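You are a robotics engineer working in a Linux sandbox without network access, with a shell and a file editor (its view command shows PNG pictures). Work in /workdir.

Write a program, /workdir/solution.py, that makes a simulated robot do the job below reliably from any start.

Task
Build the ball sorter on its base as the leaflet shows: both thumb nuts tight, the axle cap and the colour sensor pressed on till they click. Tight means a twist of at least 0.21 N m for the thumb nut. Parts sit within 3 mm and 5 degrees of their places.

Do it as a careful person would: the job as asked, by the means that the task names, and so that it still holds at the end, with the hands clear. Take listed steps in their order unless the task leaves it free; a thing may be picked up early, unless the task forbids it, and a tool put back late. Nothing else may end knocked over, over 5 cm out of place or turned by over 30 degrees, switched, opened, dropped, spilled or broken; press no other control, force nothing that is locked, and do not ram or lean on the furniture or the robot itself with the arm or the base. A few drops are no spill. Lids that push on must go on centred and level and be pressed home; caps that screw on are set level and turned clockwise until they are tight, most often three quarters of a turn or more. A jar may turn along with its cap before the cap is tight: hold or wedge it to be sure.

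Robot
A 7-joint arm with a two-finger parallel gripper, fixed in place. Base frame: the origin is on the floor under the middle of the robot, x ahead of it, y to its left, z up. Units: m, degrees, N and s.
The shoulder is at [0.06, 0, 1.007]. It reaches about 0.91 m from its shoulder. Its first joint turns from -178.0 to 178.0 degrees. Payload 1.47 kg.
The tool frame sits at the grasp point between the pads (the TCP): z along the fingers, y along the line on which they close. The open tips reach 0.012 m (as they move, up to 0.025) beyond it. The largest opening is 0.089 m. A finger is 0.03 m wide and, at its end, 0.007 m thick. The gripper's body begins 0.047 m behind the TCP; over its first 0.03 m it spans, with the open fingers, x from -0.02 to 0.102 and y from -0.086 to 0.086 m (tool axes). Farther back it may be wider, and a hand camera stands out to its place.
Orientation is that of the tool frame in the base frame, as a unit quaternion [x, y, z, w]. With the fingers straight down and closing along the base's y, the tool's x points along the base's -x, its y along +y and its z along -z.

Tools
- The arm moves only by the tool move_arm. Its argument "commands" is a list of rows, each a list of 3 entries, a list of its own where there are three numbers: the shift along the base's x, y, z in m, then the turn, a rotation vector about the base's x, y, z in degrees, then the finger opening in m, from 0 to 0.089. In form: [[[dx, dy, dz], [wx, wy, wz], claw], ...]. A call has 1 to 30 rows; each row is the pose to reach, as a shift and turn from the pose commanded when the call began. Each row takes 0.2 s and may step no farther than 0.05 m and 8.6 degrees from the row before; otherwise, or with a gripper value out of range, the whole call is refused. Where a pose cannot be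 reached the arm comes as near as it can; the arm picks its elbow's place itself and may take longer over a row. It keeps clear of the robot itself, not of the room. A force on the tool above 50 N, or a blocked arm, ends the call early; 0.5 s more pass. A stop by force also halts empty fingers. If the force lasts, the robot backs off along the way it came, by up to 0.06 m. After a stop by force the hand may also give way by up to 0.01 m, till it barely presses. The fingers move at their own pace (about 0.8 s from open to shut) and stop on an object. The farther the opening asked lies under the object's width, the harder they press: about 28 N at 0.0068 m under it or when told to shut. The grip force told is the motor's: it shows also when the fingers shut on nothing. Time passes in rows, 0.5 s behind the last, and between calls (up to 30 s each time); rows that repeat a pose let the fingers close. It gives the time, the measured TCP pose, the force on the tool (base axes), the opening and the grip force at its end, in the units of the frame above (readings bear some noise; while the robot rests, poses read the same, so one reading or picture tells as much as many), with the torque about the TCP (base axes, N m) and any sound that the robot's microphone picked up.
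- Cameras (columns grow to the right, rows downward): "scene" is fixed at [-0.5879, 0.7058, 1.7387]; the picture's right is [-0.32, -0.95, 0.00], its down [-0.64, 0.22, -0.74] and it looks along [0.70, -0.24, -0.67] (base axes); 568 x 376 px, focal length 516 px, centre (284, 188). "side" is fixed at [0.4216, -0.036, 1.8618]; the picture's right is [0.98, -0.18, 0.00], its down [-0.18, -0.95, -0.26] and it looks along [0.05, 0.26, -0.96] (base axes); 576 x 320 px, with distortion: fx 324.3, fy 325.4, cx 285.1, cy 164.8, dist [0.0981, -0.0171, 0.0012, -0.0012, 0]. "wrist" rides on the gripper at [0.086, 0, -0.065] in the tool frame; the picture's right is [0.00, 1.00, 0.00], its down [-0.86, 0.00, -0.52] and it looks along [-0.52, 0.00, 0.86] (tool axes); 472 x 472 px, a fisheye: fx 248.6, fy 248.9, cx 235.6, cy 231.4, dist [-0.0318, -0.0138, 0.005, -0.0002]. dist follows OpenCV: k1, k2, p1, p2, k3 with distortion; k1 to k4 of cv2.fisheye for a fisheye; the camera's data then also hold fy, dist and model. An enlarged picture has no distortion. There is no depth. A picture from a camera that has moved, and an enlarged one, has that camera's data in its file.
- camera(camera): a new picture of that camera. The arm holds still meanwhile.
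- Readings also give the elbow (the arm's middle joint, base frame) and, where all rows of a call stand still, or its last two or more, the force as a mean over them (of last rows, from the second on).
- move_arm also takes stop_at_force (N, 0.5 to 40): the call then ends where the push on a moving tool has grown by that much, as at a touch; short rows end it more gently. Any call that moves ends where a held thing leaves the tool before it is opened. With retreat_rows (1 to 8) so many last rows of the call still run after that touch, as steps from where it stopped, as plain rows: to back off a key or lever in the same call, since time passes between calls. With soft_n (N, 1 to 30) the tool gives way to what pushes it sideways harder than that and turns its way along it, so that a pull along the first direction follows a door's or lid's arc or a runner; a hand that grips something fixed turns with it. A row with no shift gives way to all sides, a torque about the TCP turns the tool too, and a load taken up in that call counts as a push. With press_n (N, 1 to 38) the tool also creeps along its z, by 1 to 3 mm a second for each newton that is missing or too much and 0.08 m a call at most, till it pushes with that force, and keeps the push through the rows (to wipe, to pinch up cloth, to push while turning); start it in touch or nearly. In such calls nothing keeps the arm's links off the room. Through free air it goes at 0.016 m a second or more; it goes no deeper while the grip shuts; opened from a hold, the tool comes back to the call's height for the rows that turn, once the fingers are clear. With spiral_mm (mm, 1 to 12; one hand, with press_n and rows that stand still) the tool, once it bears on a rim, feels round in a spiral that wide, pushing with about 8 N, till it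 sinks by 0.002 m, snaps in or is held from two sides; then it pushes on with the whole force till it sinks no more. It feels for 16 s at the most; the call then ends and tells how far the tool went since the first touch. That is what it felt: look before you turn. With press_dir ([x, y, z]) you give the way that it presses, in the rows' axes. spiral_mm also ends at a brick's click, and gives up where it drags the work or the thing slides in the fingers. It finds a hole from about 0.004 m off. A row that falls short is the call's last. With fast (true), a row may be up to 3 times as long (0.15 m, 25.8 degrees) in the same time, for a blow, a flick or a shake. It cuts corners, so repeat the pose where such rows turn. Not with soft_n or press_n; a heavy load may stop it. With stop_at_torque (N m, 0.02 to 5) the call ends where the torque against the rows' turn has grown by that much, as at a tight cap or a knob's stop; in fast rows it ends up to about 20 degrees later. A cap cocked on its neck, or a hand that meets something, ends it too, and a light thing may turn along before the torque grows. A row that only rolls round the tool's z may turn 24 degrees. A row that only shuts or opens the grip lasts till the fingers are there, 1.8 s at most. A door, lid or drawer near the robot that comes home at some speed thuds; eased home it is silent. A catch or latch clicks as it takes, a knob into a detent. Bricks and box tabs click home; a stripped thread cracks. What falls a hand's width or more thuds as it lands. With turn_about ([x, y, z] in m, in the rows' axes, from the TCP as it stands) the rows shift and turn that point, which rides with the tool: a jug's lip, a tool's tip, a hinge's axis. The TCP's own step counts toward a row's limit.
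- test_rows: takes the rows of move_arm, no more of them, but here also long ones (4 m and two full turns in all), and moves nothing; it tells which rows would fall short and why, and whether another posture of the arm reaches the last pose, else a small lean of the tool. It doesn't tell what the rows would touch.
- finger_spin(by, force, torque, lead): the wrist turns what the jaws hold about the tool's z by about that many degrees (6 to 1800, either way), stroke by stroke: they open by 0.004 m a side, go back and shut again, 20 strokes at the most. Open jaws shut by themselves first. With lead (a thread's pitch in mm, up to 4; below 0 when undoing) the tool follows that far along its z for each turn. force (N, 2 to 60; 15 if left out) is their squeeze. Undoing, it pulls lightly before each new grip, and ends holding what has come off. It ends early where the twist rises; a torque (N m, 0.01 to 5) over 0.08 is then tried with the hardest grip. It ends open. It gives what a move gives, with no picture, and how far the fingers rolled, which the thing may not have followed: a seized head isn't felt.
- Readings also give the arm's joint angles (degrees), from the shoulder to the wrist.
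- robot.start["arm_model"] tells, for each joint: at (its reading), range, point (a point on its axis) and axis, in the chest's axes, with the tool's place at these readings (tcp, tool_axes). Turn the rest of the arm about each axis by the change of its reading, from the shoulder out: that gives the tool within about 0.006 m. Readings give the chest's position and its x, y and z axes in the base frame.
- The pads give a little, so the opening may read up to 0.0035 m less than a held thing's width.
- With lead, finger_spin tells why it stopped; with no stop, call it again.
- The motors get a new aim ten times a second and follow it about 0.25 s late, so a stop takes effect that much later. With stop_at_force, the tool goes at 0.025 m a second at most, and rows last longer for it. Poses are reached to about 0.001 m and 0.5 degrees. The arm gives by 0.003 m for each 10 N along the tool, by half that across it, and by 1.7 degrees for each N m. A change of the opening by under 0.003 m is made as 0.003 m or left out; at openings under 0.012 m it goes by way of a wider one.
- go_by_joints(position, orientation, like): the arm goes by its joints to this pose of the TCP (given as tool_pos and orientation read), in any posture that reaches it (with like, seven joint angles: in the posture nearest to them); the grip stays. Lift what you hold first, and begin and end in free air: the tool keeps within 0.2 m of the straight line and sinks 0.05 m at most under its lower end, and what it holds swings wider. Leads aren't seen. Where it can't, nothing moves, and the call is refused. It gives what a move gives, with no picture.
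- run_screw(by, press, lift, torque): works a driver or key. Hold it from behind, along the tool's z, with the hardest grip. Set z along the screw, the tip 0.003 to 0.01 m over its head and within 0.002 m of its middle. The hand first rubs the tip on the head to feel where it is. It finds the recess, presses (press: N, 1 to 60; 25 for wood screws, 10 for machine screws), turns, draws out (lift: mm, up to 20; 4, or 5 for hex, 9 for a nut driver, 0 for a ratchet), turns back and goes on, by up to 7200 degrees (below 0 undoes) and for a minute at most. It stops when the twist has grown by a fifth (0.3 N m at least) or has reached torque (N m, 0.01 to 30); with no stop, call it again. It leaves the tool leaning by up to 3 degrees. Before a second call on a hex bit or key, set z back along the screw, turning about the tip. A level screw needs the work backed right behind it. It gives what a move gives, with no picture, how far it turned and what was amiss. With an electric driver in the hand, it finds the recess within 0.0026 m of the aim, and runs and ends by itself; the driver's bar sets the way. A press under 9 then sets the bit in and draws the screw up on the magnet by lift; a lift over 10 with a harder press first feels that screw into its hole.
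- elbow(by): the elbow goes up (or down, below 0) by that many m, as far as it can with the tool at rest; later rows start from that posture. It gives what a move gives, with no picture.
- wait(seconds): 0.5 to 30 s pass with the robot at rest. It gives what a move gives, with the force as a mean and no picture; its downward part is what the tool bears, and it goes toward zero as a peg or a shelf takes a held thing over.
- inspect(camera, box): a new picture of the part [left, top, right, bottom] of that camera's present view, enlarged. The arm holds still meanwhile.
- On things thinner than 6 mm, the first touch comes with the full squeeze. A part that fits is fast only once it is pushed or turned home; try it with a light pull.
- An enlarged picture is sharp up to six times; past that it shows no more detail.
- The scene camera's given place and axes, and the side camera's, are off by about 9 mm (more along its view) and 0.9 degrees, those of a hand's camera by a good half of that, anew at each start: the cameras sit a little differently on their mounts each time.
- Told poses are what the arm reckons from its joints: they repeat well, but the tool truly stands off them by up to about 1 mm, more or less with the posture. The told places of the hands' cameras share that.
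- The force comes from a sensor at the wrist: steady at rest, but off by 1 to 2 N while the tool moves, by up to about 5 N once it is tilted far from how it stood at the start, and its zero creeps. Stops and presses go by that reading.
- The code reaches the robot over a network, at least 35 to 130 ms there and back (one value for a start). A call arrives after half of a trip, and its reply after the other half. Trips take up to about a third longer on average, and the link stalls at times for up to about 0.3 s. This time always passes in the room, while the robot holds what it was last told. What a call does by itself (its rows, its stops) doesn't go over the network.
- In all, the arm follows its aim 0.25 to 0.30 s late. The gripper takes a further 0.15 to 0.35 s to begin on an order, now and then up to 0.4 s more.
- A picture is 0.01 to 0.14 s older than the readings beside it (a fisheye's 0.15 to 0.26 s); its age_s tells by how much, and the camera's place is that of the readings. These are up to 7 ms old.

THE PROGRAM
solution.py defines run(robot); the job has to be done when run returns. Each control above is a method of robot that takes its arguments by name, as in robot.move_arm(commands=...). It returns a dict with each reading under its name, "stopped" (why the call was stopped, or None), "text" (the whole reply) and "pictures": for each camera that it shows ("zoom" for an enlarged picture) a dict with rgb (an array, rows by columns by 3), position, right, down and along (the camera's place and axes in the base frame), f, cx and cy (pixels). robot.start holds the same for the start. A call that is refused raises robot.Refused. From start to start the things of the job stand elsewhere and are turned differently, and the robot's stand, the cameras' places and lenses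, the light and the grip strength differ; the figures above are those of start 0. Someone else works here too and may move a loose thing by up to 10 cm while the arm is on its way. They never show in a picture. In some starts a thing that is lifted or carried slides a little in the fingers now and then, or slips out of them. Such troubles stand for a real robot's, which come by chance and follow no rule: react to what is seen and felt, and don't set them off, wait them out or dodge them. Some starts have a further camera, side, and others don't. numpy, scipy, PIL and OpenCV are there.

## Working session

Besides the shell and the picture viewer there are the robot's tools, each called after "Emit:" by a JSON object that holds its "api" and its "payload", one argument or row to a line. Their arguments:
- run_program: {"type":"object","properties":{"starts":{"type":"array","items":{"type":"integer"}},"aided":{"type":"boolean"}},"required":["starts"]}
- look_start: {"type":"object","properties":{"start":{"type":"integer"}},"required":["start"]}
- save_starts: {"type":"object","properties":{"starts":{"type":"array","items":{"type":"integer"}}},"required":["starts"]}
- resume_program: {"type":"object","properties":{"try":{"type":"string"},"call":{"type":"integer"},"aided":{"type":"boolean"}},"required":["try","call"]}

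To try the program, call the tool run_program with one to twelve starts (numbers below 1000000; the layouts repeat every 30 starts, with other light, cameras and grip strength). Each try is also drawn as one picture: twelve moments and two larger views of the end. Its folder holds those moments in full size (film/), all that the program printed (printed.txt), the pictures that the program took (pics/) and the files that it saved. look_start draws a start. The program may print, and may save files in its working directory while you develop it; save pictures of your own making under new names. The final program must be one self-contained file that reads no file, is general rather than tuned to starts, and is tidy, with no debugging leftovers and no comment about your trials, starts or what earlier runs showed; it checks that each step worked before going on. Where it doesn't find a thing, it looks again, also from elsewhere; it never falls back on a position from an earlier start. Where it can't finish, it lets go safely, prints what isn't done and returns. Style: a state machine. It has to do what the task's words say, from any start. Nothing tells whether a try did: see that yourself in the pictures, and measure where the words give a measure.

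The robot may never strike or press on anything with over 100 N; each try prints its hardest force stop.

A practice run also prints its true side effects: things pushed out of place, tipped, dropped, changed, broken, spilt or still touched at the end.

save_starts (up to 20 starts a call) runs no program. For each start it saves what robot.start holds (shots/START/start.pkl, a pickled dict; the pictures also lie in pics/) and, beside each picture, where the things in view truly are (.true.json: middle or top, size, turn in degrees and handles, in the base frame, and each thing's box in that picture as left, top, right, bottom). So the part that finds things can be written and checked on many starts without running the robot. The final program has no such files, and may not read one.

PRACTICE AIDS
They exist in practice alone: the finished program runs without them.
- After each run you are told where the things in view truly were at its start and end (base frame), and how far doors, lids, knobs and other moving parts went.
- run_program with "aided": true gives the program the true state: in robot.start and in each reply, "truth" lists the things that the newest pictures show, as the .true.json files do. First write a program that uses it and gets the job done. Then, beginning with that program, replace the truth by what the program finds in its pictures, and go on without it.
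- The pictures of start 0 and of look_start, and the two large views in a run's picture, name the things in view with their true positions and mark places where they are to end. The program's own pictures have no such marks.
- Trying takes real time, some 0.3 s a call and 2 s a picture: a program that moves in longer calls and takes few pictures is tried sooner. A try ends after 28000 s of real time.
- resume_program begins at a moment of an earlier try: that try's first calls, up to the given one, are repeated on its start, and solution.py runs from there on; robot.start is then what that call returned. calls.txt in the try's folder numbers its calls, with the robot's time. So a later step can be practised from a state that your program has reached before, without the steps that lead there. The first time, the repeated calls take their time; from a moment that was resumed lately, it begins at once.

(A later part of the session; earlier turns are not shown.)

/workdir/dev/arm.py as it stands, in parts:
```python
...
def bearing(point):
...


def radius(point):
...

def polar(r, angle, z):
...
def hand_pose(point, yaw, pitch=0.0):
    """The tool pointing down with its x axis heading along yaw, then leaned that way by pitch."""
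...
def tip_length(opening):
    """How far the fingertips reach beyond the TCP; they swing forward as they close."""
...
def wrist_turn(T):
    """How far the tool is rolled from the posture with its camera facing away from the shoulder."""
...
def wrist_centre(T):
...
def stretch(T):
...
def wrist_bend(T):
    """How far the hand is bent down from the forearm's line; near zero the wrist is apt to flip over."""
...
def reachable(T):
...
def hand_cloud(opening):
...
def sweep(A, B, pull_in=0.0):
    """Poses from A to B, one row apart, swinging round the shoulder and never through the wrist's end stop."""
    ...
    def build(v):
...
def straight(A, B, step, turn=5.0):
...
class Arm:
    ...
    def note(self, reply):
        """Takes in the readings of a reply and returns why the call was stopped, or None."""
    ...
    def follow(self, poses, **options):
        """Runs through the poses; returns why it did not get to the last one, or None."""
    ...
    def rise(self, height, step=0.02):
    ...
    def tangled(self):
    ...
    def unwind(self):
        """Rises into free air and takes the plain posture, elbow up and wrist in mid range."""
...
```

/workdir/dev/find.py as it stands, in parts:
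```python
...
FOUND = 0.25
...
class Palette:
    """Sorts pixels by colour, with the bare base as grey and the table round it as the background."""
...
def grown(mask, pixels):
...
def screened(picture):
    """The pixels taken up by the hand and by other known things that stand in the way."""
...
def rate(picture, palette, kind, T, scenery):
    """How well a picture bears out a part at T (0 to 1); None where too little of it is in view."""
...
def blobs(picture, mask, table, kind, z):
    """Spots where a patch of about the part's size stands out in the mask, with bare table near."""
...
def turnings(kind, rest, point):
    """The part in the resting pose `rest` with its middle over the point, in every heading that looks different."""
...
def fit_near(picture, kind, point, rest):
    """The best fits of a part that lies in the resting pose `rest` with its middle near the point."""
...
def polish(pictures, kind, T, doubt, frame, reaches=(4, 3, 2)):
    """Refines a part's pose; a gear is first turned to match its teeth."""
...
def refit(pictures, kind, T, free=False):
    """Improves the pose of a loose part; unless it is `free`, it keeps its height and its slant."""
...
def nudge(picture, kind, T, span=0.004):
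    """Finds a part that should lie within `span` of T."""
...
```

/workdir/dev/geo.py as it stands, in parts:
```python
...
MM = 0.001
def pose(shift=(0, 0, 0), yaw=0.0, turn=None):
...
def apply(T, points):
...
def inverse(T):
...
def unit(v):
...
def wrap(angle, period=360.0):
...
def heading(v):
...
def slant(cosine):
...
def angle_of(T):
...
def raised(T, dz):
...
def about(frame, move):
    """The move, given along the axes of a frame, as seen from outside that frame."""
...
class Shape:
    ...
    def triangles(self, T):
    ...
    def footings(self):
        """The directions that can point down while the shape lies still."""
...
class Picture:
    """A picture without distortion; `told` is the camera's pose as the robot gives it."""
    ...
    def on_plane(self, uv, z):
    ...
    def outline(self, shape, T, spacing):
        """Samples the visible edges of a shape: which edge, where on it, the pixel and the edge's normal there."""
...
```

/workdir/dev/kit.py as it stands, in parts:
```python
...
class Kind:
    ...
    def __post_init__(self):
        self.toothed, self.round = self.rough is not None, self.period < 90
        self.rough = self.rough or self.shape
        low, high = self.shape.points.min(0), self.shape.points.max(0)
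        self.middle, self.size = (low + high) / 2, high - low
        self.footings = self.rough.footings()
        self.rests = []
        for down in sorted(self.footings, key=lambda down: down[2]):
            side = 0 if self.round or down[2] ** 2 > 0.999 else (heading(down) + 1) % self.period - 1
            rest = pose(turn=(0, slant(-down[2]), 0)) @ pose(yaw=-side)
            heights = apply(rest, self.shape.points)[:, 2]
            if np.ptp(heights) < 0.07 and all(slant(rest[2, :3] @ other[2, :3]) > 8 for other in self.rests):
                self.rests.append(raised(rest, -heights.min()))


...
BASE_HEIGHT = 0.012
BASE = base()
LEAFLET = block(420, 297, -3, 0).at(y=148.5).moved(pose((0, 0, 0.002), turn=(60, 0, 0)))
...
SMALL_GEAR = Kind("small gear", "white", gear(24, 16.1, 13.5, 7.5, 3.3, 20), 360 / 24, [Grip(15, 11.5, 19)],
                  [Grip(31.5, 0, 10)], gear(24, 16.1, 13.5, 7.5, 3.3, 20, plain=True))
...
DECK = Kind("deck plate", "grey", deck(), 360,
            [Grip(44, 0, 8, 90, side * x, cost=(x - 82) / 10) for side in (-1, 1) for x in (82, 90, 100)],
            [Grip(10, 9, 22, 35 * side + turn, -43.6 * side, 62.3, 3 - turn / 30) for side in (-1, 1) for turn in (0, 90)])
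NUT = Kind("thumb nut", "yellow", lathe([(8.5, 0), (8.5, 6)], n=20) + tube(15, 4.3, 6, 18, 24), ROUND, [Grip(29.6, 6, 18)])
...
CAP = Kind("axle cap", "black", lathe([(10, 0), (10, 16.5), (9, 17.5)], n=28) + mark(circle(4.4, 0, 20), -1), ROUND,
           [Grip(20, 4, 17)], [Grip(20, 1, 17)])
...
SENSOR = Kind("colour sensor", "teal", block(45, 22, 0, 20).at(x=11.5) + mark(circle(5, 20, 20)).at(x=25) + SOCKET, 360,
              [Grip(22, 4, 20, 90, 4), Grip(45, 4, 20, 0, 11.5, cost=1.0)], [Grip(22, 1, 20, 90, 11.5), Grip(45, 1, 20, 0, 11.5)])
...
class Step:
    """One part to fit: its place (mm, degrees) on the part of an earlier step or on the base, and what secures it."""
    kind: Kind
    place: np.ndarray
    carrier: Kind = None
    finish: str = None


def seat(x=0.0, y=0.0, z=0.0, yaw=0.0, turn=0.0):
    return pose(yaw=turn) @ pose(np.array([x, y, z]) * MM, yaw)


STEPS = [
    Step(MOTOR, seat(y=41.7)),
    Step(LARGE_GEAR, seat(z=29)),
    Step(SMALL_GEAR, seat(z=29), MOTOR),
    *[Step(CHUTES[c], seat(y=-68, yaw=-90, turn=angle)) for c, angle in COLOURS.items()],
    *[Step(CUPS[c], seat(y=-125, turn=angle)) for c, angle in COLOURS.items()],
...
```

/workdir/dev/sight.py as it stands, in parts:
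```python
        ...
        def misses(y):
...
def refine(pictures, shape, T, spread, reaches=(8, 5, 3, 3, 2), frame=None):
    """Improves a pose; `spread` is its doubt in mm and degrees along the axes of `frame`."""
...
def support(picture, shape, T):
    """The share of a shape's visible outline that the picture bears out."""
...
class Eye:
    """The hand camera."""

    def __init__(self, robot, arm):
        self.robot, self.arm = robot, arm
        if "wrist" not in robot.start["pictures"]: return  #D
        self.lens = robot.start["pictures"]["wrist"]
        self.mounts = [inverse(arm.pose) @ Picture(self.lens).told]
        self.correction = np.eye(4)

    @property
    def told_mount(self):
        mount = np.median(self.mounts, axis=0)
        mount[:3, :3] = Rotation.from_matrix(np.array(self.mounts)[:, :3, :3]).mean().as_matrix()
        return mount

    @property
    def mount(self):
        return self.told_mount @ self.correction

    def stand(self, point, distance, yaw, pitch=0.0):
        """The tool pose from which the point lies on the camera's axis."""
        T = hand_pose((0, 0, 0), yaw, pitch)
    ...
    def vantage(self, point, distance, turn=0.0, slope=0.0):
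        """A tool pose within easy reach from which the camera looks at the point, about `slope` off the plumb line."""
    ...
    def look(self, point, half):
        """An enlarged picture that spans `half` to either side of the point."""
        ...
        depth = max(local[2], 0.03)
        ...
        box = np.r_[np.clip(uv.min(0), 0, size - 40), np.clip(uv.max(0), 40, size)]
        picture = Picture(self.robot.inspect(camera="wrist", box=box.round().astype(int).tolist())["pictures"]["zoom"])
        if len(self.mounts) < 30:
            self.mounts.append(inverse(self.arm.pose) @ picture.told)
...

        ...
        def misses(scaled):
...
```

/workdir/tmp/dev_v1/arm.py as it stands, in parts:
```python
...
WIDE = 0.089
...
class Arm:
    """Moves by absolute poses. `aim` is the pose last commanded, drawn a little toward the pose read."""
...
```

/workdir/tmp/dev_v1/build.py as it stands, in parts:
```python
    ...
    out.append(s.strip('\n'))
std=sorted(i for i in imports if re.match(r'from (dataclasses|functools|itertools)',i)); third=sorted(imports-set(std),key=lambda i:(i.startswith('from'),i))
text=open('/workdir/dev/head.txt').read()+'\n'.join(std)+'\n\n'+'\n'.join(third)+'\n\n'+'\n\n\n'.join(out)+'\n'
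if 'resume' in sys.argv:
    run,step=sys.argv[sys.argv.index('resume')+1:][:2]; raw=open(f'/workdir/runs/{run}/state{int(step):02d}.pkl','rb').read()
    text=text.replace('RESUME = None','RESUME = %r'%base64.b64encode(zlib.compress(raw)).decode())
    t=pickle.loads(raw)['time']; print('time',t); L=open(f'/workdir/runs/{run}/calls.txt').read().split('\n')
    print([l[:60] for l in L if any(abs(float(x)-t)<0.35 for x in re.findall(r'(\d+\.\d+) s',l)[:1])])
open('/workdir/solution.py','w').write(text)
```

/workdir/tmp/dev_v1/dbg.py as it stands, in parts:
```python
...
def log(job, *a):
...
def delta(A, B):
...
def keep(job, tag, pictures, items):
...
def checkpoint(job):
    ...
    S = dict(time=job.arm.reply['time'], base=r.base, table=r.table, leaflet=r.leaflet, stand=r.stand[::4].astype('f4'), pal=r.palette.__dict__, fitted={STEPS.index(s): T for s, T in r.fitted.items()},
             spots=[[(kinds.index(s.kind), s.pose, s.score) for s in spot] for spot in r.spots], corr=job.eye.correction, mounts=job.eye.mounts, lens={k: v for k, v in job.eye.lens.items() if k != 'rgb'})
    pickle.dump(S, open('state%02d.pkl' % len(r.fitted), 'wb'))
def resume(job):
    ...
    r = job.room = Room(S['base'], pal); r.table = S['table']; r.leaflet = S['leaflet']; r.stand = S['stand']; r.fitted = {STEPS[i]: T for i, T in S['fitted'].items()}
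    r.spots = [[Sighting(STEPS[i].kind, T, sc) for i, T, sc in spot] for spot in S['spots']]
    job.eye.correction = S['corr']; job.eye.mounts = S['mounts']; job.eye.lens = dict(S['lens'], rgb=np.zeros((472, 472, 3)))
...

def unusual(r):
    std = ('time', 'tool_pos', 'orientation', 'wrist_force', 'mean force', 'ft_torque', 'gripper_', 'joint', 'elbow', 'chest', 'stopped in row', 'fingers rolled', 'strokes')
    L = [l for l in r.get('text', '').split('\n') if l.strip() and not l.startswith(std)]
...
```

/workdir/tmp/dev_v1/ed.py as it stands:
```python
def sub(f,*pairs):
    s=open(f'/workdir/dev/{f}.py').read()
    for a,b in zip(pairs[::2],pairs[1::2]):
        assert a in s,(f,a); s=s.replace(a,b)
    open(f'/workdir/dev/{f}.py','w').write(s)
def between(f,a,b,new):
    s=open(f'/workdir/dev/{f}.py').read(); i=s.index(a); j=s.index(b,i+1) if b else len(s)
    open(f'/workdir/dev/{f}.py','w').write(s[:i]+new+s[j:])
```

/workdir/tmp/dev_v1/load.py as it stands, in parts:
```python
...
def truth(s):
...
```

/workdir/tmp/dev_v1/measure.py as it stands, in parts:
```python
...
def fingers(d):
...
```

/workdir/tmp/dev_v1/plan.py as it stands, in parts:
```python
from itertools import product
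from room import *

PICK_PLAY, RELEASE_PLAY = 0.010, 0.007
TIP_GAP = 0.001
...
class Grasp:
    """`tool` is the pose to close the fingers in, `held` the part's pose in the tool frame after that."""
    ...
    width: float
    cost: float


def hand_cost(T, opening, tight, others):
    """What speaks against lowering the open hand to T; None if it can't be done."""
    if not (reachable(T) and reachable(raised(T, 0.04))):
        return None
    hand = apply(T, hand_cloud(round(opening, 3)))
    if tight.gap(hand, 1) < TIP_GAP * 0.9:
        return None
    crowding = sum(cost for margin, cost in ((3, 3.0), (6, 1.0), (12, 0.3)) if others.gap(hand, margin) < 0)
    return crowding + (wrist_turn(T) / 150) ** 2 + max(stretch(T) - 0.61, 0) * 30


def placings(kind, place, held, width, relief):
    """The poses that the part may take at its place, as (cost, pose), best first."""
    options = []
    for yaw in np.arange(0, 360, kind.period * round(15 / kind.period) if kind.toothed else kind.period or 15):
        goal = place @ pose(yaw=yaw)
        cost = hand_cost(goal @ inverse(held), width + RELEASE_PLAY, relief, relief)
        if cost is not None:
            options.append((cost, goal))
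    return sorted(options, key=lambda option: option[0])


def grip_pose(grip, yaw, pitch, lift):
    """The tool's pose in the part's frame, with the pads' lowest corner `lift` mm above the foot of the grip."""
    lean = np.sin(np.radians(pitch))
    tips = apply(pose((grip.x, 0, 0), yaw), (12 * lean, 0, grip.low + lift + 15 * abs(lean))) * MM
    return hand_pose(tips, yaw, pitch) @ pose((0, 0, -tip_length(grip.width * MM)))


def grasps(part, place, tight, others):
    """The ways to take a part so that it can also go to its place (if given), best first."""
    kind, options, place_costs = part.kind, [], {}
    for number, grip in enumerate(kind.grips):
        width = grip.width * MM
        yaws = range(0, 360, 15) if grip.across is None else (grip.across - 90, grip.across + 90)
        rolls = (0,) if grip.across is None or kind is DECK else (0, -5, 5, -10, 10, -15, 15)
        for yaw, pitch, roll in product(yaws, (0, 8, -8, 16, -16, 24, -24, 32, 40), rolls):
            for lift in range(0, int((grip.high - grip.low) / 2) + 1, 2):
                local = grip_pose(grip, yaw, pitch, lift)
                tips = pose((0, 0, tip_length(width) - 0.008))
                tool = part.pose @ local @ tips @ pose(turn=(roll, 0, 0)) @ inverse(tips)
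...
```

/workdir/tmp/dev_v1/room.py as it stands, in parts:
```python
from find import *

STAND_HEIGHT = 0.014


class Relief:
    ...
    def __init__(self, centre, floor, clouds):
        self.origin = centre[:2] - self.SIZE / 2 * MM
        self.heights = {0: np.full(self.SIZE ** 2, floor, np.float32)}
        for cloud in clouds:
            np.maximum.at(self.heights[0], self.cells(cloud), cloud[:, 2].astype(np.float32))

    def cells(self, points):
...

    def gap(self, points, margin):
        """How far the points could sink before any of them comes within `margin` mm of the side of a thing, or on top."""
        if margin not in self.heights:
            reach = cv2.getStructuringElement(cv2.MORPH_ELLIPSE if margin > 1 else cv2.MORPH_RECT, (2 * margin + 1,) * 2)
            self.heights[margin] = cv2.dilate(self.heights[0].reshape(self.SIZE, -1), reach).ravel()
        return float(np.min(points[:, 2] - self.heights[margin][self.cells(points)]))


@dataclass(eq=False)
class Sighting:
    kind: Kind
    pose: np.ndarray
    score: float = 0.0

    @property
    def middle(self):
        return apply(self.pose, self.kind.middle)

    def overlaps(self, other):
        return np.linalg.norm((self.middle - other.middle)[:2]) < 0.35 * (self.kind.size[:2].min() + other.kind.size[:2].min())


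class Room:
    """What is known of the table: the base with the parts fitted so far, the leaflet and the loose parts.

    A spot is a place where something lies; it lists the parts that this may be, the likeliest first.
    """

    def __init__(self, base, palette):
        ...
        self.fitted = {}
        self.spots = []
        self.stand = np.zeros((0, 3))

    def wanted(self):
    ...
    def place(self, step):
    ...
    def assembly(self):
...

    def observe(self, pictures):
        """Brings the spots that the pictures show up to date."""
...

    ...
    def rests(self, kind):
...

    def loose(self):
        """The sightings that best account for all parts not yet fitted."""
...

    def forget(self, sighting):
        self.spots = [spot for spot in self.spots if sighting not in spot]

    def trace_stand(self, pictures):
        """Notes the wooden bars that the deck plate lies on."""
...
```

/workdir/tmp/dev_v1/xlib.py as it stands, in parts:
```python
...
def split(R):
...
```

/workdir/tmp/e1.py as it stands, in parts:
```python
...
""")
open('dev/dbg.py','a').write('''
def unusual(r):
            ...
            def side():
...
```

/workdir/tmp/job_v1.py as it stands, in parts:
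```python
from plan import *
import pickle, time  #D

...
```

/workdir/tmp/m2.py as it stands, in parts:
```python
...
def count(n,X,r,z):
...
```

```bash
cd /workdir && cat > tmp/e5.py <<'E'
import sys; sys.path.insert(0,'dev')
from ed import *
sub('kit','np.ptp(heights) < 0.07 ','np.ptp(heights) < 0.085 ')
# ---------------- room
sub('room','from find import *\n','from itertools import product\nfrom find import *\n',
'STAND_HEIGHT = 0.014\n','STAND_HEIGHT = 0.014\nWORK_AREA = (0.5, 0.17)\n',
'''class Sighting:
    kind: Kind
    pose: np.ndarray
    score: float = 0.0
''','''class Sighting:
    """A loose part; it is `free` where it lies on something other than the table, at any height and slant."""
    kind: Kind
    pose: np.ndarray
    score: float = 0.0
    free: bool = False
''',
'''    A spot is a place where something lies; it lists the parts that this may be, the likeliest first.
''','''    A spot is a place where something lies; it lists the parts that this may be, the likeliest first.
    Parts stand upright, unless their kind is among the `upset`.
''',
'        self.spots = []\n','        self.spots, self.upset = [], set()\n')
between('room','    def observe','    def loose','''    def judge(self, pictures, scenery, kind, T, free):
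        """Fits a guess to all pictures that show it; its score is None where none does."""
        scores = [rate(p, self.palette, kind, T, known) for p, known in zip(pictures, scenery)]
        views = [p for p, score in zip(pictures, scores) if score is not None]
        if len(views) > 1:
            T = refit(views, kind, T, free)
            scores = [rate(p, self.palette, kind, T, known) for p, known in zip(pictures, scenery)]
        scores = [score for score in scores if score is not None]
        return Sighting(kind, T, np.mean(scores) if scores else None, free)

    def observe(self, pictures):
        """Brings the spots that the pictures show up to date."""
        scenery = [self.scenery(p) for p in pictures]
        unseen, sightings = [], []
        for spot in self.spots:
            again = [self.judge(pictures, scenery, s.kind, s.pose, s.free) for s in spot]
            if again[0].score is None:
                unseen.append(spot)
            else:
                sightings += again
        for picture, known in zip(pictures, scenery):
            masks, clear = self.palette.masks(picture), ~known & ~grown(screened(picture), 3)
            for kind in dict.fromkeys(self.wanted()):
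                for rest in kind.rests if kind in self.upset else kind.rests[:1]:
                    rest = raised(rest, self.table + (STAND_HEIGHT / 2 if kind is DECK else 0))
                    level = np.quantile(apply(rest, kind.shape.points)[:, 2], (0, 1)) @ (0.3, 0.7)
                    for point in blobs(picture, masks[kind.colour] & clear, masks["table"], kind, level):
                        sightings += [self.judge(pictures, scenery, kind, T, kind is DECK)
                                      for T in fit_near(picture, kind, point, rest)
                                      if (rate(picture, self.palette, kind, T, known) or 0) > FOUND / 2]
        self.spots = unseen
        self.record(sightings)

    def record(self, sightings):
        fresh = []
        for s in sorted((s for s in sightings if (s.score or 0) > FOUND * 0.7), key=lambda s: -s.score):
            spot = next((spot for spot in fresh if spot[0].overlaps(s)), None)
            if spot is None:
                fresh.append([s])
            elif all(other.kind is not s.kind for other in spot) and s.score > 0.6 * spot[0].score:
                spot.append(s)
        self.spots = fresh + [spot for spot in self.spots if not any(spot[0].overlaps(new[0]) for new in fresh)]

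    def hunt(self, pictures, kind, point, seat):
        """Looks by its outline for a part that may have come down near the point on top of other things."""
        relief, cloud, top = self.relief(), kind.rough.cloud(0.004), pictures[0]
        found = []
        for offset in product((-0.06, 0, 0.06), (-0.06, 0, 0.06), (0,)):
            for level in relief.levels(point + offset, 0.035):
                for rest in kind.rests:
                    found += search(top, kind.rough, turnings(kind, raised(rest, level), point + offset), 0.035, 0.001)[:3]
        guesses = []
        for _, T in sorted(found, key=lambda item: -item[0]):
            fresh = all(np.linalg.norm((T - G)[:3, 3]) > 0.008 or slant(T[:3, 2] @ G[:3, 2]) > 20 for G in guesses)
            if len(guesses) < 30 and fresh and abs(relief.gap(apply(T, cloud), 0)) < 0.02:
                guesses.append(T)
        scenery, sightings = [self.scenery(p) for p in pictures], []
        for T in guesses:
            ray = unit(apply(T, kind.middle) - top.camera[:3, 3])
            T = max((pose(ray * depth) @ T for depth in np.arange(-0.015, 0.0151, 0.0025)),
                    key=lambda T: sum(support(p, kind.rough, T) for p in pictures[1:]))
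            sighting = self.judge(pictures, scenery, kind, refit(pictures, kind, T, True), True)
            if abs(relief.gap(apply(sighting.pose, cloud), 0)) < 0.005:
                sightings.append(sighting)
        sightings += [self.judge(pictures, scenery, kind, raised(seat, height), True) for height in np.arange(0, 0.025, 0.004)]
        best = max(sightings, key=lambda s: s.score or 0)
        if (best.score or 0) > FOUND * 1.3 and all(s.score < best.score for spot in self.spots for s in spot if s.overlaps(best)):
            self.record([best])

    def clearings(self, near):
        """Places on the table with room round them, the best first."""
        relief, places = self.relief(), []
        for x, y in product(*(np.arange(-half, half + 0.001, 0.02) for half in WORK_AREA)):
            point = apply(self.base, (x, y, -BASE_HEIGHT))
            cost = 0.06 * np.linalg.norm(point - near) + max(abs(radius(point) - 0.48) - 0.08, 0)
            places.append((cost - min(relief.room(point), 0.12), point))
        return [point for _, point in sorted(places, key=lambda place: place[0])]

''')
sub('room','''    def gap(self, points, margin):''','''    def levels(self, point, half):
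        """The one or two heights that prevail round the point."""
        patch = np.mgrid[-half:half:0.004, -half:half:0.004].reshape(2, -1).T + point[:2]
        low, high = np.quantile(self.tops(1)[self.cells(patch)], (0.15, 0.75))
        return (low, high) if high - low > 0.014 else ((low + high) / 2,)

    def room(self, point):
        """How far the point is from anything that stands on the table."""
        if self.distances is None:
            bare = (self.heights[0] <= self.heights[0].min()).reshape(self.SIZE, -1)
            self.distances = cv2.distanceTransform(bare.view(np.uint8), cv2.DIST_L2, 3).ravel() * MM
        return self.distances[self.cells(point[None])[0]]

    def tops(self, margin):
        if margin not in self.heights:
            reach = cv2.getStructuringElement(cv2.MORPH_ELLIPSE if margin > 1 else cv2.MORPH_RECT, (2 * margin + 1,) * 2)
            self.heights[margin] = cv2.dilate(self.heights[0].reshape(self.SIZE, -1), reach).ravel()
        return self.heights[margin]

    def gap(self, points, margin):''',
'''        if margin not in self.heights:
            reach = cv2.getStructuringElement(cv2.MORPH_ELLIPSE if margin > 1 else cv2.MORPH_RECT, (2 * margin + 1,) * 2)
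            self.heights[margin] = cv2.dilate(self.heights[0].reshape(self.SIZE, -1), reach).ravel()
        return float(np.min(points[:, 2] - self.heights[margin][self.cells(points)]))''','''        return float(np.min(points[:, 2] - self.tops(margin)[self.cells(points)]))''',
'''floor, np.float32)}
''','''floor, np.float32)}
        self.distances = None
''',
'''    def forget(self''','''    def misses(self, kind, score=FOUND):
        return sum(s.kind is kind and s.score > score for s in self.loose()) < self.wanted().count(kind)

    def forget(self''')
# ---------------- plan
between('plan','def hand_cost',None,'''def hand_cost(T, opening, tight, others):
    """What speaks against lowering the open hand to T; None if it can't be done."""
    hand = apply(T, hand_cloud(round(opening, 3)))
    if tight.gap(hand, 1) < TIP_GAP * 0.9 or not (reachable(T) and reachable(raised(T, 0.04))) or wrist_bend(T) < -12:
        return None
    crowding = sum(cost for margin, cost in ((3, 3.0), (6, 1.0), (12, 0.3)) if others.gap(hand, margin) < 0)
    return crowding + (wrist_turn(T) / 150) ** 2 + max(stretch(T) - 0.61, 0) * 30 + max(12 - wrist_bend(T), 0) / 8


def cheapest(options):
    return min((option for option in options if option[0] is not None), key=lambda option: option[0], default=None)


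def placing(kind, place, held, width, relief):
    """The best pose that a held part can take at its place, as (cost, pose); None if there is none."""
    turn = kind.period * round(15 / kind.period) if kind.toothed else kind.period or 15
    goals = [place @ pose(yaw=yaw) for yaw in np.arange(0, 360, turn)]
    return cheapest((hand_cost(goal @ inverse(held), width + RELEASE_PLAY, relief, relief), goal) for goal in goals)


def laying(kind, held, width):
    """How to let go of a held part so that it comes to rest as nearly upright as can be.

    Returns (cost, the tool's pose for a table at the origin), or None.
    """
    options = []
    for pitch in range(-32, 61, 4):
        tool = hand_pose((0, 0, 0), 0, pitch)
        T = tool @ held
        footing = kind.footings[np.argmin(kind.footings @ T[2, :3])]
        tipping, foot = slant(-footing @ T[2, :3]), (kind.shape.points @ T[2, :3]).min() + T[2, 3]
        drop = max(foot + TIP_GAP + 0.0003 - (hand_cloud(round(width + RELEASE_PLAY, 3)) @ tool[2, :3]).min(), 0)
        if drop < 0.0045 and tipping < 20:
            cost = slant(-footing[2]) / 5 + tipping / 4 + drop / 0.002 + abs(pitch) / 30
            options.append((cost, pose(np.r_[-apply(T, kind.middle)[:2], drop - foot]) @ tool))
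    return cheapest(options)


def grip_pose(grip, yaw, pitch, lift, back):
    """The tool's pose in the part's frame, `lift` mm short of the grip's far end and `back` mm short of its far side."""
    lean = np.sin(np.radians(pitch))
    inset = lift + 15 * abs(lean)
    tips = (12 * lean - back * np.sign(lean), 0, grip.low + inset if abs(pitch) <= 90 else grip.high - inset)
    return hand_pose(apply(pose((grip.x, grip.y, 0), yaw), tips) * MM, yaw, pitch) @ pose((0, 0, -tip_length(grip.width * MM)))


def bite(grip, local):
    """How many mm of the grip's middle line lie between the pads."""
    line = apply(inverse(local), [(grip.x * MM, grip.y * MM, z * MM) for z in np.arange(grip.low + 0.5, grip.high)])
    return np.sum((np.abs(line[:, 0]) < 0.015) & (line[:, 2] < tip_length(grip.width * MM)))


def attitudes(part, grip):
    """The ways of the hand worth trying on a grip, as (yaw, pitch, roll, back) in the part's frame."""
    up = part.pose[2, :3]
    yaws = range(0, 360, 15) if grip.across is None else (grip.across - 90, grip.across + 90)
    if part.upright:
        rolls = (0,) if grip.across is None or part.kind is DECK else (0, -5, 5, -10, 10, -15, 15)
        return product(yaws, (0, 8, -8, 16, -16, 24, -24, 32, 40), rolls, (0,))
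    if grip.across is None:
        yaws = yaws[::2] if up[2] < -0.97 else (heading(up), heading(-up))
    tools = ((yaw, pitch, up @ hand_pose((0, 0, 0), yaw, pitch)[:3, :3]) for yaw in yaws for pitch in range(-174, 180, 6))
    return [(yaw, pitch, 0, back) for yaw, pitch, (x, y, z) in tools for back in range(0, 16, 3)
            if abs(y) < 0.5 and z < -0.48 and x > -0.55]


def grasps(part, grips, ending, tight, others):
    """The ways to take a part, best first. ending(held, width) tells the cost of putting it down again, or None."""
    options, endings = [], {}
    for number, grip in enumerate(grips):
        width = grip.width * MM
        pads = pose((0, 0, tip_length(width) - 0.008))
        for yaw, pitch, roll, back in attitudes(part, grip):
            for lift in range(0 if part.upright else -4, int((grip.high - grip.low) / 2) + 1, 2):
                local = grip_pose(grip, yaw, pitch, lift, back)
                tool = part.pose @ local @ about(pads, pose(turn=(roll, 0, 0)))
                cost = hand_cost(tool, width + PICK_PLAY, tight, others)
                if cost is None or bite(grip, local) < 4:
                    continue
                key = (number, 0 if part.kind.round else yaw, pitch, lift, back)
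                if key not in endings:
                    endings[key] = ending(inverse(local), width)
                if endings[key]:
                    cost += endings[key][0] + grip.cost + slant(-tool[2, 2]) / 8 + abs(roll) / 3 + 20 / bite(grip, local)
                    options.append(Grasp(tool, inverse(local), width, cost + max(lift, 0) / 6))
                    break
    return sorted(options, key=lambda grasp: grasp.cost)


def route(A, B, cloud, relief, low):
    """A path from straight above A to straight above B that keeps the cloud (tool frame) clear of everything.

    With `low` it climbs as late and comes down as early as it can.
    """
    options = []
    for pull_in in (0, 0.05, 0.1, 0.16, 0.24):
        path = [A] + sweep(A, B, pull_in)
        needed = np.array([T[2, 3] for T in path])
        if low:
            needed[1:-1] = needed.min()
        for k in range(len(path) - 1):
            for T in [path[k]] + straight(path[k], path[k + 1], 0.012):
                needed[k:k + 2] = np.maximum(needed[k:k + 2], T[2, 3] + 0.012 - relief.gap(apply(T, cloud), 12))
        k = np.arange(len(path))
        heights = np.max(needed - 0.02 * np.maximum(np.abs(k - k[:, None]) - 1, 0), axis=1)
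        path = [raised(T, z - T[2, 3]) for T, z in zip(path, heights)]
        strain = max(max(stretch(T) - 0.635, 0.15 - radius(wrist_centre(T)), 0) for T in path)
        options.append((heights.max() + 0.6 * pull_in + 20 * strain, path))
        if not strain and heights.max() < max(A[2, 3], B[2, 3]) + 0.1:
            break
    return cheapest(options)[1]
''')
sub('plan','from itertools import product\n','')
sub('room','''    def overlaps(self''','''    @property
    def upright(self):
        return self.pose[2, 2] > 0.94

    def overlaps(self''')
E
python3 tmp/e5.py
cat > dev/job.py <<'E'
from plan import *

TABLE_HEIGHT = 0.74
NUT_TORQUE, NUT_PITCH, NUT_TRAVEL = 0.3, 1.25, 0.007
TRIES_PER_STEP = 16


class GiveUp(Exception):
    pass


class Job:
    """The state machine: each state is a method that returns the next state."""

    def __init__(self, robot):
        self.robot = robot
        self.arm = Arm(robot)
        self.eye = Eye(robot, self.arm)
        self.room = self.step = self.part = self.grasp = self.held = self.goal = None
        self.last_seen, self.entry = None, 0.0
        self.tries = self.searches = self.jams = 0
        self.failed_grasps, self.felt_home, self.reviewed = [], False, False

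    def run(self):
        state = self.find_base
        state = resume(self) or state  #D
        while state:
            try:
                state = state()
            except Dropped:
                state = self.recover

    # Moving and looking

    def go(self, T):
        """Travels over everything to T; tells whether it got there."""
        arm = self.arm
        for retry in (False, True):
            if retry or (arm.tangled() and not arm.load):
                log(self, 'unwind', arm.joints)  #D
                arm.unwind()
            cloud = hand_cloud(round(max(arm.opening, arm.claw), 3))
            if arm.load:
                cloud = np.vstack([cloud, apply(self.held, self.part.kind.rough.cloud(0.004))])
            path = route(arm.aim, T, cloud, self.room.relief(), arm.load) if self.room else [arm.aim] + sweep(arm.aim, T)
            legs = [straight(arm.aim, path[0], 0.025)] if path[0][2, 3] > arm.aim[2, 3] + 0.002 else []
            legs += [path[1:] + path[-1:]] + ([straight(path[-1], T, 0.02) + [T]] if path[-1][2, 3] > T[2, 3] + 0.001 else [])
            if not any(arm.follow(leg) for leg in legs):
                return True
            log(self, 'go failed', arm.reply['stopped'], delta(T, arm.pose), arm.joints)  #D
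            if not reachable(T):
                break
        return False

    def view(self, point, distance, half, turn=0.0, slope=0.0):
        self.go(self.eye.vantage(point, distance, turn, slope))
        return self.eye.look(point, half)

    def view_table(self, turn=0.0):
        across = np.linspace(0.46, -0.46, 5)
        return [self.view(apply(self.room.base, (x, y, -BASE_HEIGHT)), 0.44, 0.21, turn)
                for y, row in ((0.13, across), (-0.13, across[::-1])) for x in row]

    def view_part(self, point, kind, all_round):
        """A picture from above and a slanting one, or three of these."""
        half = max(0.07, 0.65 * kind.size.max())
        pictures = [self.view(point, 0.30, max(half, 0.14))]
        for turn in (0, 110, -110) if all_round else (0,):
            pictures.append(self.view(point, 0.16 + half, half, turn, 38 if all_round else 30))
        return pictures

    def sight_base(self, picture):
        """Corrects the base's pose by a picture taken close to it."""
        room = self.room
        before = room.base  #D
        room.base = refine([picture], room.assembly(), room.base, (1, 1, 1, 0, 0, 0.2), (6, 4, 3, 2))
        self.note = 'base ' + delta(before, room.base) + ' %.2f' % support(picture, room.assembly(), room.base)  #D

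    def sight_held(self, picture):
        """Measures how the part sits in the fingers, where it may have slid down or swung round."""
        kind, expected = self.part.kind, picture.tool @ self.held
        pads = picture.tool @ pose((0, 0, tip_length(self.arm.opening) - 0.008))

        def fit(guesses, span, doubt):
            fits = [polish([picture], kind, T, doubt, pads, (6, 4, 3, 2))
                    for _, T in search(picture, kind.rough, guesses, span, 0.0005, pads[:3, 2])[:4]]
            return max(fits, key=lambda T: support(picture, kind.shape, T), default=expected)

        T = fit([expected], 0.003, (1, 0.5, 0.15, 0.2, 1, 0.5))
        change = about(inverse(pads), T @ inverse(expected))
        log(self, 'held', delta(np.eye(4), change), 'sup %.2f' % support(picture, kind.shape, T), true(self, picture, kind, T))  #D
        if self.jams or abs(change[0, 3]) > 0.002 or angle_of(change) > 1.5 or support(picture, kind.shape, T) < 0.4:
            slides = [about(pads, pose((0, 0, dz), turn=(0, swing, 0))) @ expected
                      for dz in (0, 0.004, 0.008) for swing in range(-24, 25, 4)]
            slid = fit(slides, 0.006, (2, 0.5, 3, 0.2, 4, 0.5))
            log(self, 'slid?', delta(pads, slid @ inverse(expected) @ pads), 'sup %.2f' % support(picture, kind.shape, slid))  #D
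            T = max(T, slid, key=lambda T: support(picture, kind.shape, T))
        keep(self, 'held', [picture], [(kind.shape, T)])  #D
        self.held = inverse(picture.tool) @ T

    def over_goal(self, height, opening):
        """The upright tool pose with the fingertips at that height in the fitted part, closing along it."""
        T = self.room.base @ self.goal
        tips = apply(T, (0, 0, height + tip_length(opening)))
        yaws = [bearing(tips)] if self.step.kind.round else [heading(T[:, 1]), heading(-T[:, 1])]
        return min((hand_pose(tips, yaw) for yaw in yaws), key=lambda T: abs(wrist_turn(T)))

    # States: getting ready

    def find_base(self):
        self.arm.unwind()
        scene = Picture(self.robot.start["pictures"]["scene"])
        ahead = bearing(scene.on_plane(scene.centre, TABLE_HEIGHT))
        for offset in (0, 30, -30, 60, -60, 90, -90):
            point = polar(0.55, ahead + offset, TABLE_HEIGHT + BASE_HEIGHT)
            picture = self.view(point, 0.55, 0.36)
            score, base = search(picture, BASE, [pose(point, yaw) for yaw in range(0, 360, 4)], 0.25, 0.0028)[0]
            base = refine([picture], BASE, base, (20, 20, 5, 0, 0, 5))
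            if score > 0.55 and support(picture, BASE, base) > 0.5:
                self.calibrate(base)
                return self.survey
        raise GiveUp("the base was not found")

    def calibrate(self, base):
        """Learns the camera's seat from five views of the base, and the base's height from a light touch."""
        arm, eye = self.arm, self.eye
        middle, pictures = apply(base, (0, -0.04, 0)), []
        for turn, pitch, distance in ((-130, -20, 0.36), (-60, 20, 0.33), (0, 0, 0.30), (60, -15, 0.33), (130, 20, 0.36)):
            self.go(eye.stand(middle, distance, bearing(middle) + turn, pitch))
            pictures.append(eye.look(middle, 0.14))
        base = eye.calibrate(pictures, BASE, base, 10)
        seen = base[2, 3]  #D
        bare = hand_pose(apply(base, (0, -0.125, tip_length(0))), heading(-base[:3, 1]) + 90)
        self.go(raised(bare, 0.16))
        arm.grip(0)
        arm.line(raised(bare, 0.006))
        if arm.line(raised(bare, -0.006), 0.0007, stop_at_force=3):
            base[2, 3] = arm.pose[2, 3] - tip_length(0)
        log(self, 'touch %.4f seen %.4f' % (base[2, 3], seen))  #D
        arm.line(raised(bare, 0.16))
        arm.grip(WIDE)
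        base = eye.calibrate(pictures, BASE, base, 0.5)
        log(self, 'cal', base[:3, 3].round(4), (eye.correction[:3, 3] * 1000).round(1), [round(support(p, BASE, base), 2) for p in pictures])  #D
        self.room = Room(base, Palette(pictures, base))

    def survey(self):
        room = self.room
        picture = self.view(apply(room.base, (0, 0.17, 0)), 0.55, 0.36)
        guesses = [room.base @ pose((x, 0.22, -BASE_HEIGHT), yaw) for x in (-0.1, 0, 0.1) for yaw in range(-12, 13, 2)]
        room.leaflet = refine([picture], LEAFLET, search(picture, LEAFLET, guesses, 0.08, 0.002)[0][1], (10, 10, 0, 0, 0, 2))
        pictures = self.view_table()
        room.observe(pictures)
        room.trace_stand(pictures)
        log(self, 'survey', len(room.loose()), len(room.spots), 'min %.2f' % min(s.score for s in room.loose()))  #D
        return self.next_step

    def next_step(self):
        checkpoint(self)  #D
        self.step = next((step for step in STEPS if step not in self.room.fitted), None)
        self.tries = self.searches = 0
        self.failed_grasps, self.felt_home, self.arm.heard = [], False, ""
        self.last_seen = self.room.base[:3, 3]
        if DEV.get('until', 99) <= len(self.room.fitted): return None  #D
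        return self.locate if self.step else self.review

    # States: finding and taking a part

    def candidates(self):
        return sorted((s for s in self.room.loose() if s.kind is self.step.kind),
                      key=lambda s: (not s.free, s.upright, radius(s.middle)))

    def locate(self):
        """Looks closely at the part."""
        room, kind = self.room, self.step.kind
        self.tries += 1
        if self.tries > TRIES_PER_STEP:
            raise GiveUp("no try at it succeeded")
        if not self.candidates():
            return self.search
        point = self.last_seen = self.candidates()[0].middle
        self.arm.claw = WIDE
        pictures = self.view_part(point, kind, kind in room.upset)
        room.observe(pictures)
        self.part = next((s for s in self.candidates() if np.linalg.norm(s.middle - point) < 0.03), None)
        keep(self, 'locate', pictures, [(s.kind.shape, s.pose) for s in room.loose()])  #D
        if self.part is None:
            log(self, 'not there')  #D
            return self.locate
        log(self, 'at', self.part.middle.round(3), 'tilt %.0f' % slant(self.part.pose[2, 2]), 'free' * self.part.free, [(s.kind.name, round(float(s.score), 2)) for spot in room.spots if self.part in spot for s in spot], true(self, pictures[0], kind, self.part.pose))  #D
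        if self.step.met(inverse(room.place(self.step)) @ self.part.pose):
            self.goal = inverse(room.base) @ self.part.pose
            room.forget(self.part)
            return self.secure
        return self.choose_grasp

    def search(self):
        """Looks for a part that has fallen or been moved: round about, on top of things, then all over the table."""
        room, kind = self.room, self.step.kind
        self.searches += 1
        self.arm.claw = WIDE
        room.upset.add(kind)
        pictures = [self.view(self.last_seen, 0.42, 0.22, turn, slope) for turn, slope in ((0, 0), (40 * self.searches % 120, 20))]
        room.observe(pictures)
        keep(self, 'search', pictures, [(s.kind.shape, s.pose) for s in room.loose()])  #D
        if room.misses(kind, 0.4):
            pictures = [self.view(self.last_seen, 0.33, 0.15, turn, slope) for turn, slope in ((0, 0), (100, 20), (-100, 20))]
            room.hunt(pictures, kind, self.last_seen, room.place(self.step) if self.goal is None else room.base @ self.goal)
            keep(self, 'hunt', pictures, [(s.kind.shape, s.pose) for s in room.loose()])  #D
        if room.misses(kind) and self.felt_home:
            room.fitted[self.step] = self.goal
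            return self.next_step
        if room.misses(kind):
            room.observe(self.view_table(turn=wrap(60 * self.searches, 180)))
        log(self, 'search', [(s.middle.round(3), round(slant(s.pose[2, 2])), s.free, round(float(s.score), 2)) for s in self.candidates()])  #D
        if not self.candidates() and self.searches > 3:
            raise GiveUp("it was not found")
        return self.locate

    def recover(self):
        """Takes stock after a part has slipped out of the fingers."""
        arm, room = self.arm, self.room
        log(self, 'DROPPED at', (inverse(room.base) @ arm.pose @ self.held)[:3, 3].round(3), arm.reply['stopped'])  #D
        fell = apply(arm.pose @ self.held, self.part.kind.middle)
        self.last_seen = np.r_[fell[:2], fell[2] - room.relief().gap(fell[None], 6)]
        room.upset |= {self.part.kind} | {s.kind for s in room.loose() if np.linalg.norm(s.middle - self.last_seen) < 0.1}
        self.felt_home = False
        arm.rise(0.05)
        return self.search

    def choose_grasp(self):
        """Prefers a grasp that takes the part to its place; else one to right it, to fetch it or to clear a neighbour away."""
        room, part = self.room, self.part
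        neighbours = [s for s in room.loose() if s is not part and np.linalg.norm(s.middle - part.middle) < 0.1]
        neighbours.sort(key=lambda s: np.linalg.norm(s.middle - part.middle))
        plans = [(part, True)] * bool(part.upright) + [(s, False) for s in [part] + neighbours]
        if topple_due(self): plans = [(part, False)]  #D
        for self.part, direct in plans:
            kind, others = self.part.kind, room.relief(self.part)
            if direct:
                grips, ending = kind.grips, partial(placing, kind, room.place(self.step), relief=others)
            else:
                grips, ending = [*kind.grips, *kind.spare], partial(laying, kind)
            options = [grasp for grasp in grasps(self.part, grips, ending, room.relief(self.part, [self.part]), others)
                       if sum(grasp.resembles(failed) for failed in self.failed_grasps) < 2]
            if options:
                self.grasp = min(options, key=lambda grasp: grasp.cost + 2 * sum(map(grasp.resembles, self.failed_grasps)))
                log(self, 'grasp', kind.name, 'direct' * direct, 'w %.0f cost %.1f lean %.0f roll %.0f' % (self.grasp.width * 1000, self.grasp.cost, slant(-self.grasp.tool[2, 2]), wrist_turn(self.grasp.tool)))  #D
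                return partial(self.pick, self.carry if direct else self.lay_down)
        log(self, 'no grasp')  #D
        self.failed_grasps = []
        room.upset.add(part.kind)
        return self.locate

    def pick(self, then):
        arm, room, part, grasp = self.arm, self.room, self.part, self.grasp
        arm.claw = min(grasp.width + PICK_PLAY, WIDE)
        height = apply(part.pose, part.kind.shape.points)[:, 2].max() - apply(grasp.tool, hand_cloud(0.03))[:, 2].min() + 0.02
        if not self.go(raised(grasp.tool, height)):
            return self.miss
        picture = self.eye.look(apply(grasp.tool, (0, 0, 0.02)), 0.07)
        seen = nudge(picture, part.kind, part.pose)
        keep(self, 'pregrasp', [picture], [(part.kind.shape, seen)])  #D
        log(self, 'pre', delta(part.pose, seen), 'sup %.2f' % support(picture, part.kind.shape, seen), 'J', arm.joints)  #D
        if support(picture, part.kind.shape, seen) < 0.2:
            self.failed_grasps.append(grasp)
            return self.locate
        tool = seen @ inverse(part.pose) @ grasp.tool
        if arm.follow(straight(raised(tool, height - 0.005), tool, 0.004) + [tool], stop_at_force=6):
            log(self, 'blocked', arm.reply['stopped'], delta(tool, arm.pose))  #D
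            arm.line(raised(tool, height))
            return self.miss
        arm.grip(0)
        if abs(arm.opening - grasp.width) > 0.003:
            log(self, 'wrong width %.4f' % arm.opening, delta(tool, arm.pose))  #D
            arm.grip(max(grasp.width, arm.opening) + PICK_PLAY)
            arm.line(raised(tool, height))
            return self.miss
        arm.load, self.jams, self.felt_home = arm.opening, 0, False
        self.held = pose((inverse(arm.pose) @ tool)[:3, 3] * (1, 0, 1)) @ grasp.held
        room.forget(part)
        arm.rise(0.02, 0.01)
        if topple_due(self): topple(self)  #D
        return then

    def miss(self):
        self.failed_grasps.append(self.grasp)
        self.room.upset.add(self.part.kind)
        return self.locate

    def lay_down(self):
        """Sets the held part down in a clearing, as upright as the hand can turn it."""
        arm, room, kind = self.arm, self.room, self.part.kind
        relief, width = room.relief(), self.grasp.width
        way = laying(kind, self.held, width)
        local = way[1] if way else raised(hand_pose((0, 0, 0), 0), 0.04)
        for point in room.clearings(arm.pose[:3, 3])[:200]:
            tools = {turn: pose(point, bearing(point) + turn) @ local for turn in (90, -90, 60, -60, 120, -120, 30, -30)}
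            best = cheapest((cost + abs(abs(turn) - 90) / 30 + abs(wrist_turn(T) - wrist_turn(arm.pose)) / 400, T)
                            for turn, T in tools.items() if relief.gap(apply(T @ self.held, kind.shape.cloud()), 12) > -0.002
                            if (cost := hand_cost(T, width + RELEASE_PLAY, relief, relief)) is not None)
            if best and self.go(raised(best[1], 0.02)):
                break
        else:
            raise GiveUp("there is no room to set it down")
        arm.follow(straight(arm.aim, raised(best[1], 0.004), 0.004) + straight(raised(best[1], 0.004), best[1], 0.001), stop_at_force=4)
        left = Sighting(kind, arm.pose @ self.held, FOUND * 1.1, True)
        log(self, 'laid', kind.name, 'tilt %.0f lean %.0f' % (slant(left.pose[2, 2]), slant(-arm.pose[2, 2])), delta(best[1], arm.pose), (arm.reply['stopped'] or '')[:30])  #D
        arm.grip(width + RELEASE_PLAY)
        room.record([left])
        arm.rise(kind.size.max() / 2 + 0.03)
        if not (left.upright and self.part.upright):
            room.upset.add(kind)
        left.free = kind is DECK
        self.failed_grasps = []
        return self.locate

    # States: fitting a part

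    def carry(self):
        room, kind = self.room, self.step.kind
        relief = room.relief()
        way = placing(kind, room.place(self.step), self.held, self.grasp.width, relief)
        if way is None:
            return self.lay_down
        self.goal = inverse(room.base) @ way[1]
        self.entry = max(-relief.gap(apply(way[1], kind.shape.cloud()), 2), 0)
        return self.aim if self.go(raised(way[1] @ inverse(self.held), self.entry + 0.014)) else self.lay_down

    def aim(self):
        """Sees the held part and its place in one picture."""
        room, kind, before = self.room, self.step.kind, self.held
        picture = self.eye.look(apply(self.arm.pose, (0, 0, 0.02)), 0.075)
        self.sight_held(picture)
        picture.blockers = picture.blockers + [kind.rough.triangles(picture.tool @ self.held)]
        self.sight_base(picture)
        keep(self, 'hover', [picture], [(room.assembly(), room.base)])  #D
        change = inverse(before) @ self.held
        if np.linalg.norm(change[:3, 3]) > 0.004 or slant(change[2, 2]) > 3:
            self.tries += 1
            return self.carry if self.tries < TRIES_PER_STEP / 2 else self.lay_down
        return self.insert

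    def insert(self):
        """Lowers the part till it bears, and feels round where it has not gone home."""
        arm, kind = self.arm, self.step.kind
        goal = self.room.base @ self.goal
        seat = raised(goal @ inverse(self.held), NUT_TRAVEL if self.step.finish == "screw" else 0)
        entry = self.entry - (NUT_TRAVEL if self.step.finish == "screw" else 0)

        def short():
            return 0 if self.clicked() else arm.pose[2, 3] - seat[2, 3]

        arm.line(raised(seat, entry + 0.006))
        depths = np.r_[np.arange(entry + 0.004, max(entry - 0.006, 0.005), -0.0015),
                       np.arange(entry - 0.006, 0.005, -0.004), np.arange(0.005, -0.008, -0.0012)]
        arm.follow([raised(seat, depth) for depth in depths], stop_at_force=12)
        log(self, 'insert entry %.1f' % (entry * 1000), delta(seat, arm.pose), 'F', arm.reply['wrist_force'], (arm.reply['stopped'] or '')[:20], self.note)  #D
        if short() > 0.002 and kind is SMALL_GEAR:
            arm.press(6, [about(goal, pose(yaw=yaw)) @ arm.aim for yaw in (0, 3, 6, 9, 6, 3, 0, -3, -6, -9, -6, -3, 0, 0)])
            log(self, 'twist', delta(seat, arm.pose))  #D
        if short() > 0.002:
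            arm.press(20 if self.step.finish == "click" else 12, spiral_mm=3)
            log(self, 'spiral', delta(seat, arm.pose))  #D
        if short() > (0.008 if self.step.finish == "click" else 0.0035):
            self.jams += 1
            arm.line(raised(seat, entry + 0.014), 0.008)
            return self.aim if self.jams < 3 else self.lay_down
        self.felt_home = True
        arm.grip(self.grasp.width + RELEASE_PLAY)
        arm.rise(kind.size[2] + 0.03)
        return self.secure

    def clicked(self):
        return self.step.finish == "click" and ("snap" in self.arm.heard or "click" in self.arm.heard)

    def secure(self):
        if self.step.finish == "screw":
            return self.screw
        return self.press if self.step.finish == "click" and not self.clicked() else self.verify

    def screw(self):
        """Spins a thumb nut down till the twist says that it is tight."""
        arm, grip = self.arm, NUT.grips[0]
        tight = self.over_goal(grip.low * MM, grip.width * MM)
        arm.claw = grip.width * MM + PICK_PLAY
        if DEV.get('noscrew'): self.room.fitted[self.step] = self.goal; return self.next_step  #D
        if not self.go(raised(tight, 0.04)) or arm.line(raised(tight, NUT_TRAVEL), 0.004, stop_at_force=6):
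            return self.verify
        for _ in range(8):
            stopped = arm.note(self.robot.finger_spin(by=1800, force=15, torque=NUT_TORQUE, lead=NUT_PITCH))
            log(self, 'spin', delta(tight, arm.pose), arm.reply.get('fingers rolled'), stopped)  #D
            arm.claw = min(arm.opening, WIDE)
            if "torque" in (stopped or ""):
                break
            arm.line(pose(np.r_[(tight - arm.pose)[:2, 3], max((tight - arm.pose)[2, 3], 0)]) @ arm.pose)
        else:
            raise GiveUp("it did not get tight")
        arm.rise(0.045)
        return self.verify

    def press(self):
        """Presses the part on with the shut fingertips."""
        arm = self.arm
        top = self.over_goal(self.step.kind.size[2], 0)
        self.go(raised(top, 0.035))
        arm.grip(0)
        arm.line(raised(top, -0.004), 0.002, stop_at_force=5)
        for force in (15, 25, 36):
            if not self.clicked():
                arm.press(force)
                log(self, 'press', force, delta(top, arm.pose))  #D
        arm.rise(0.04)
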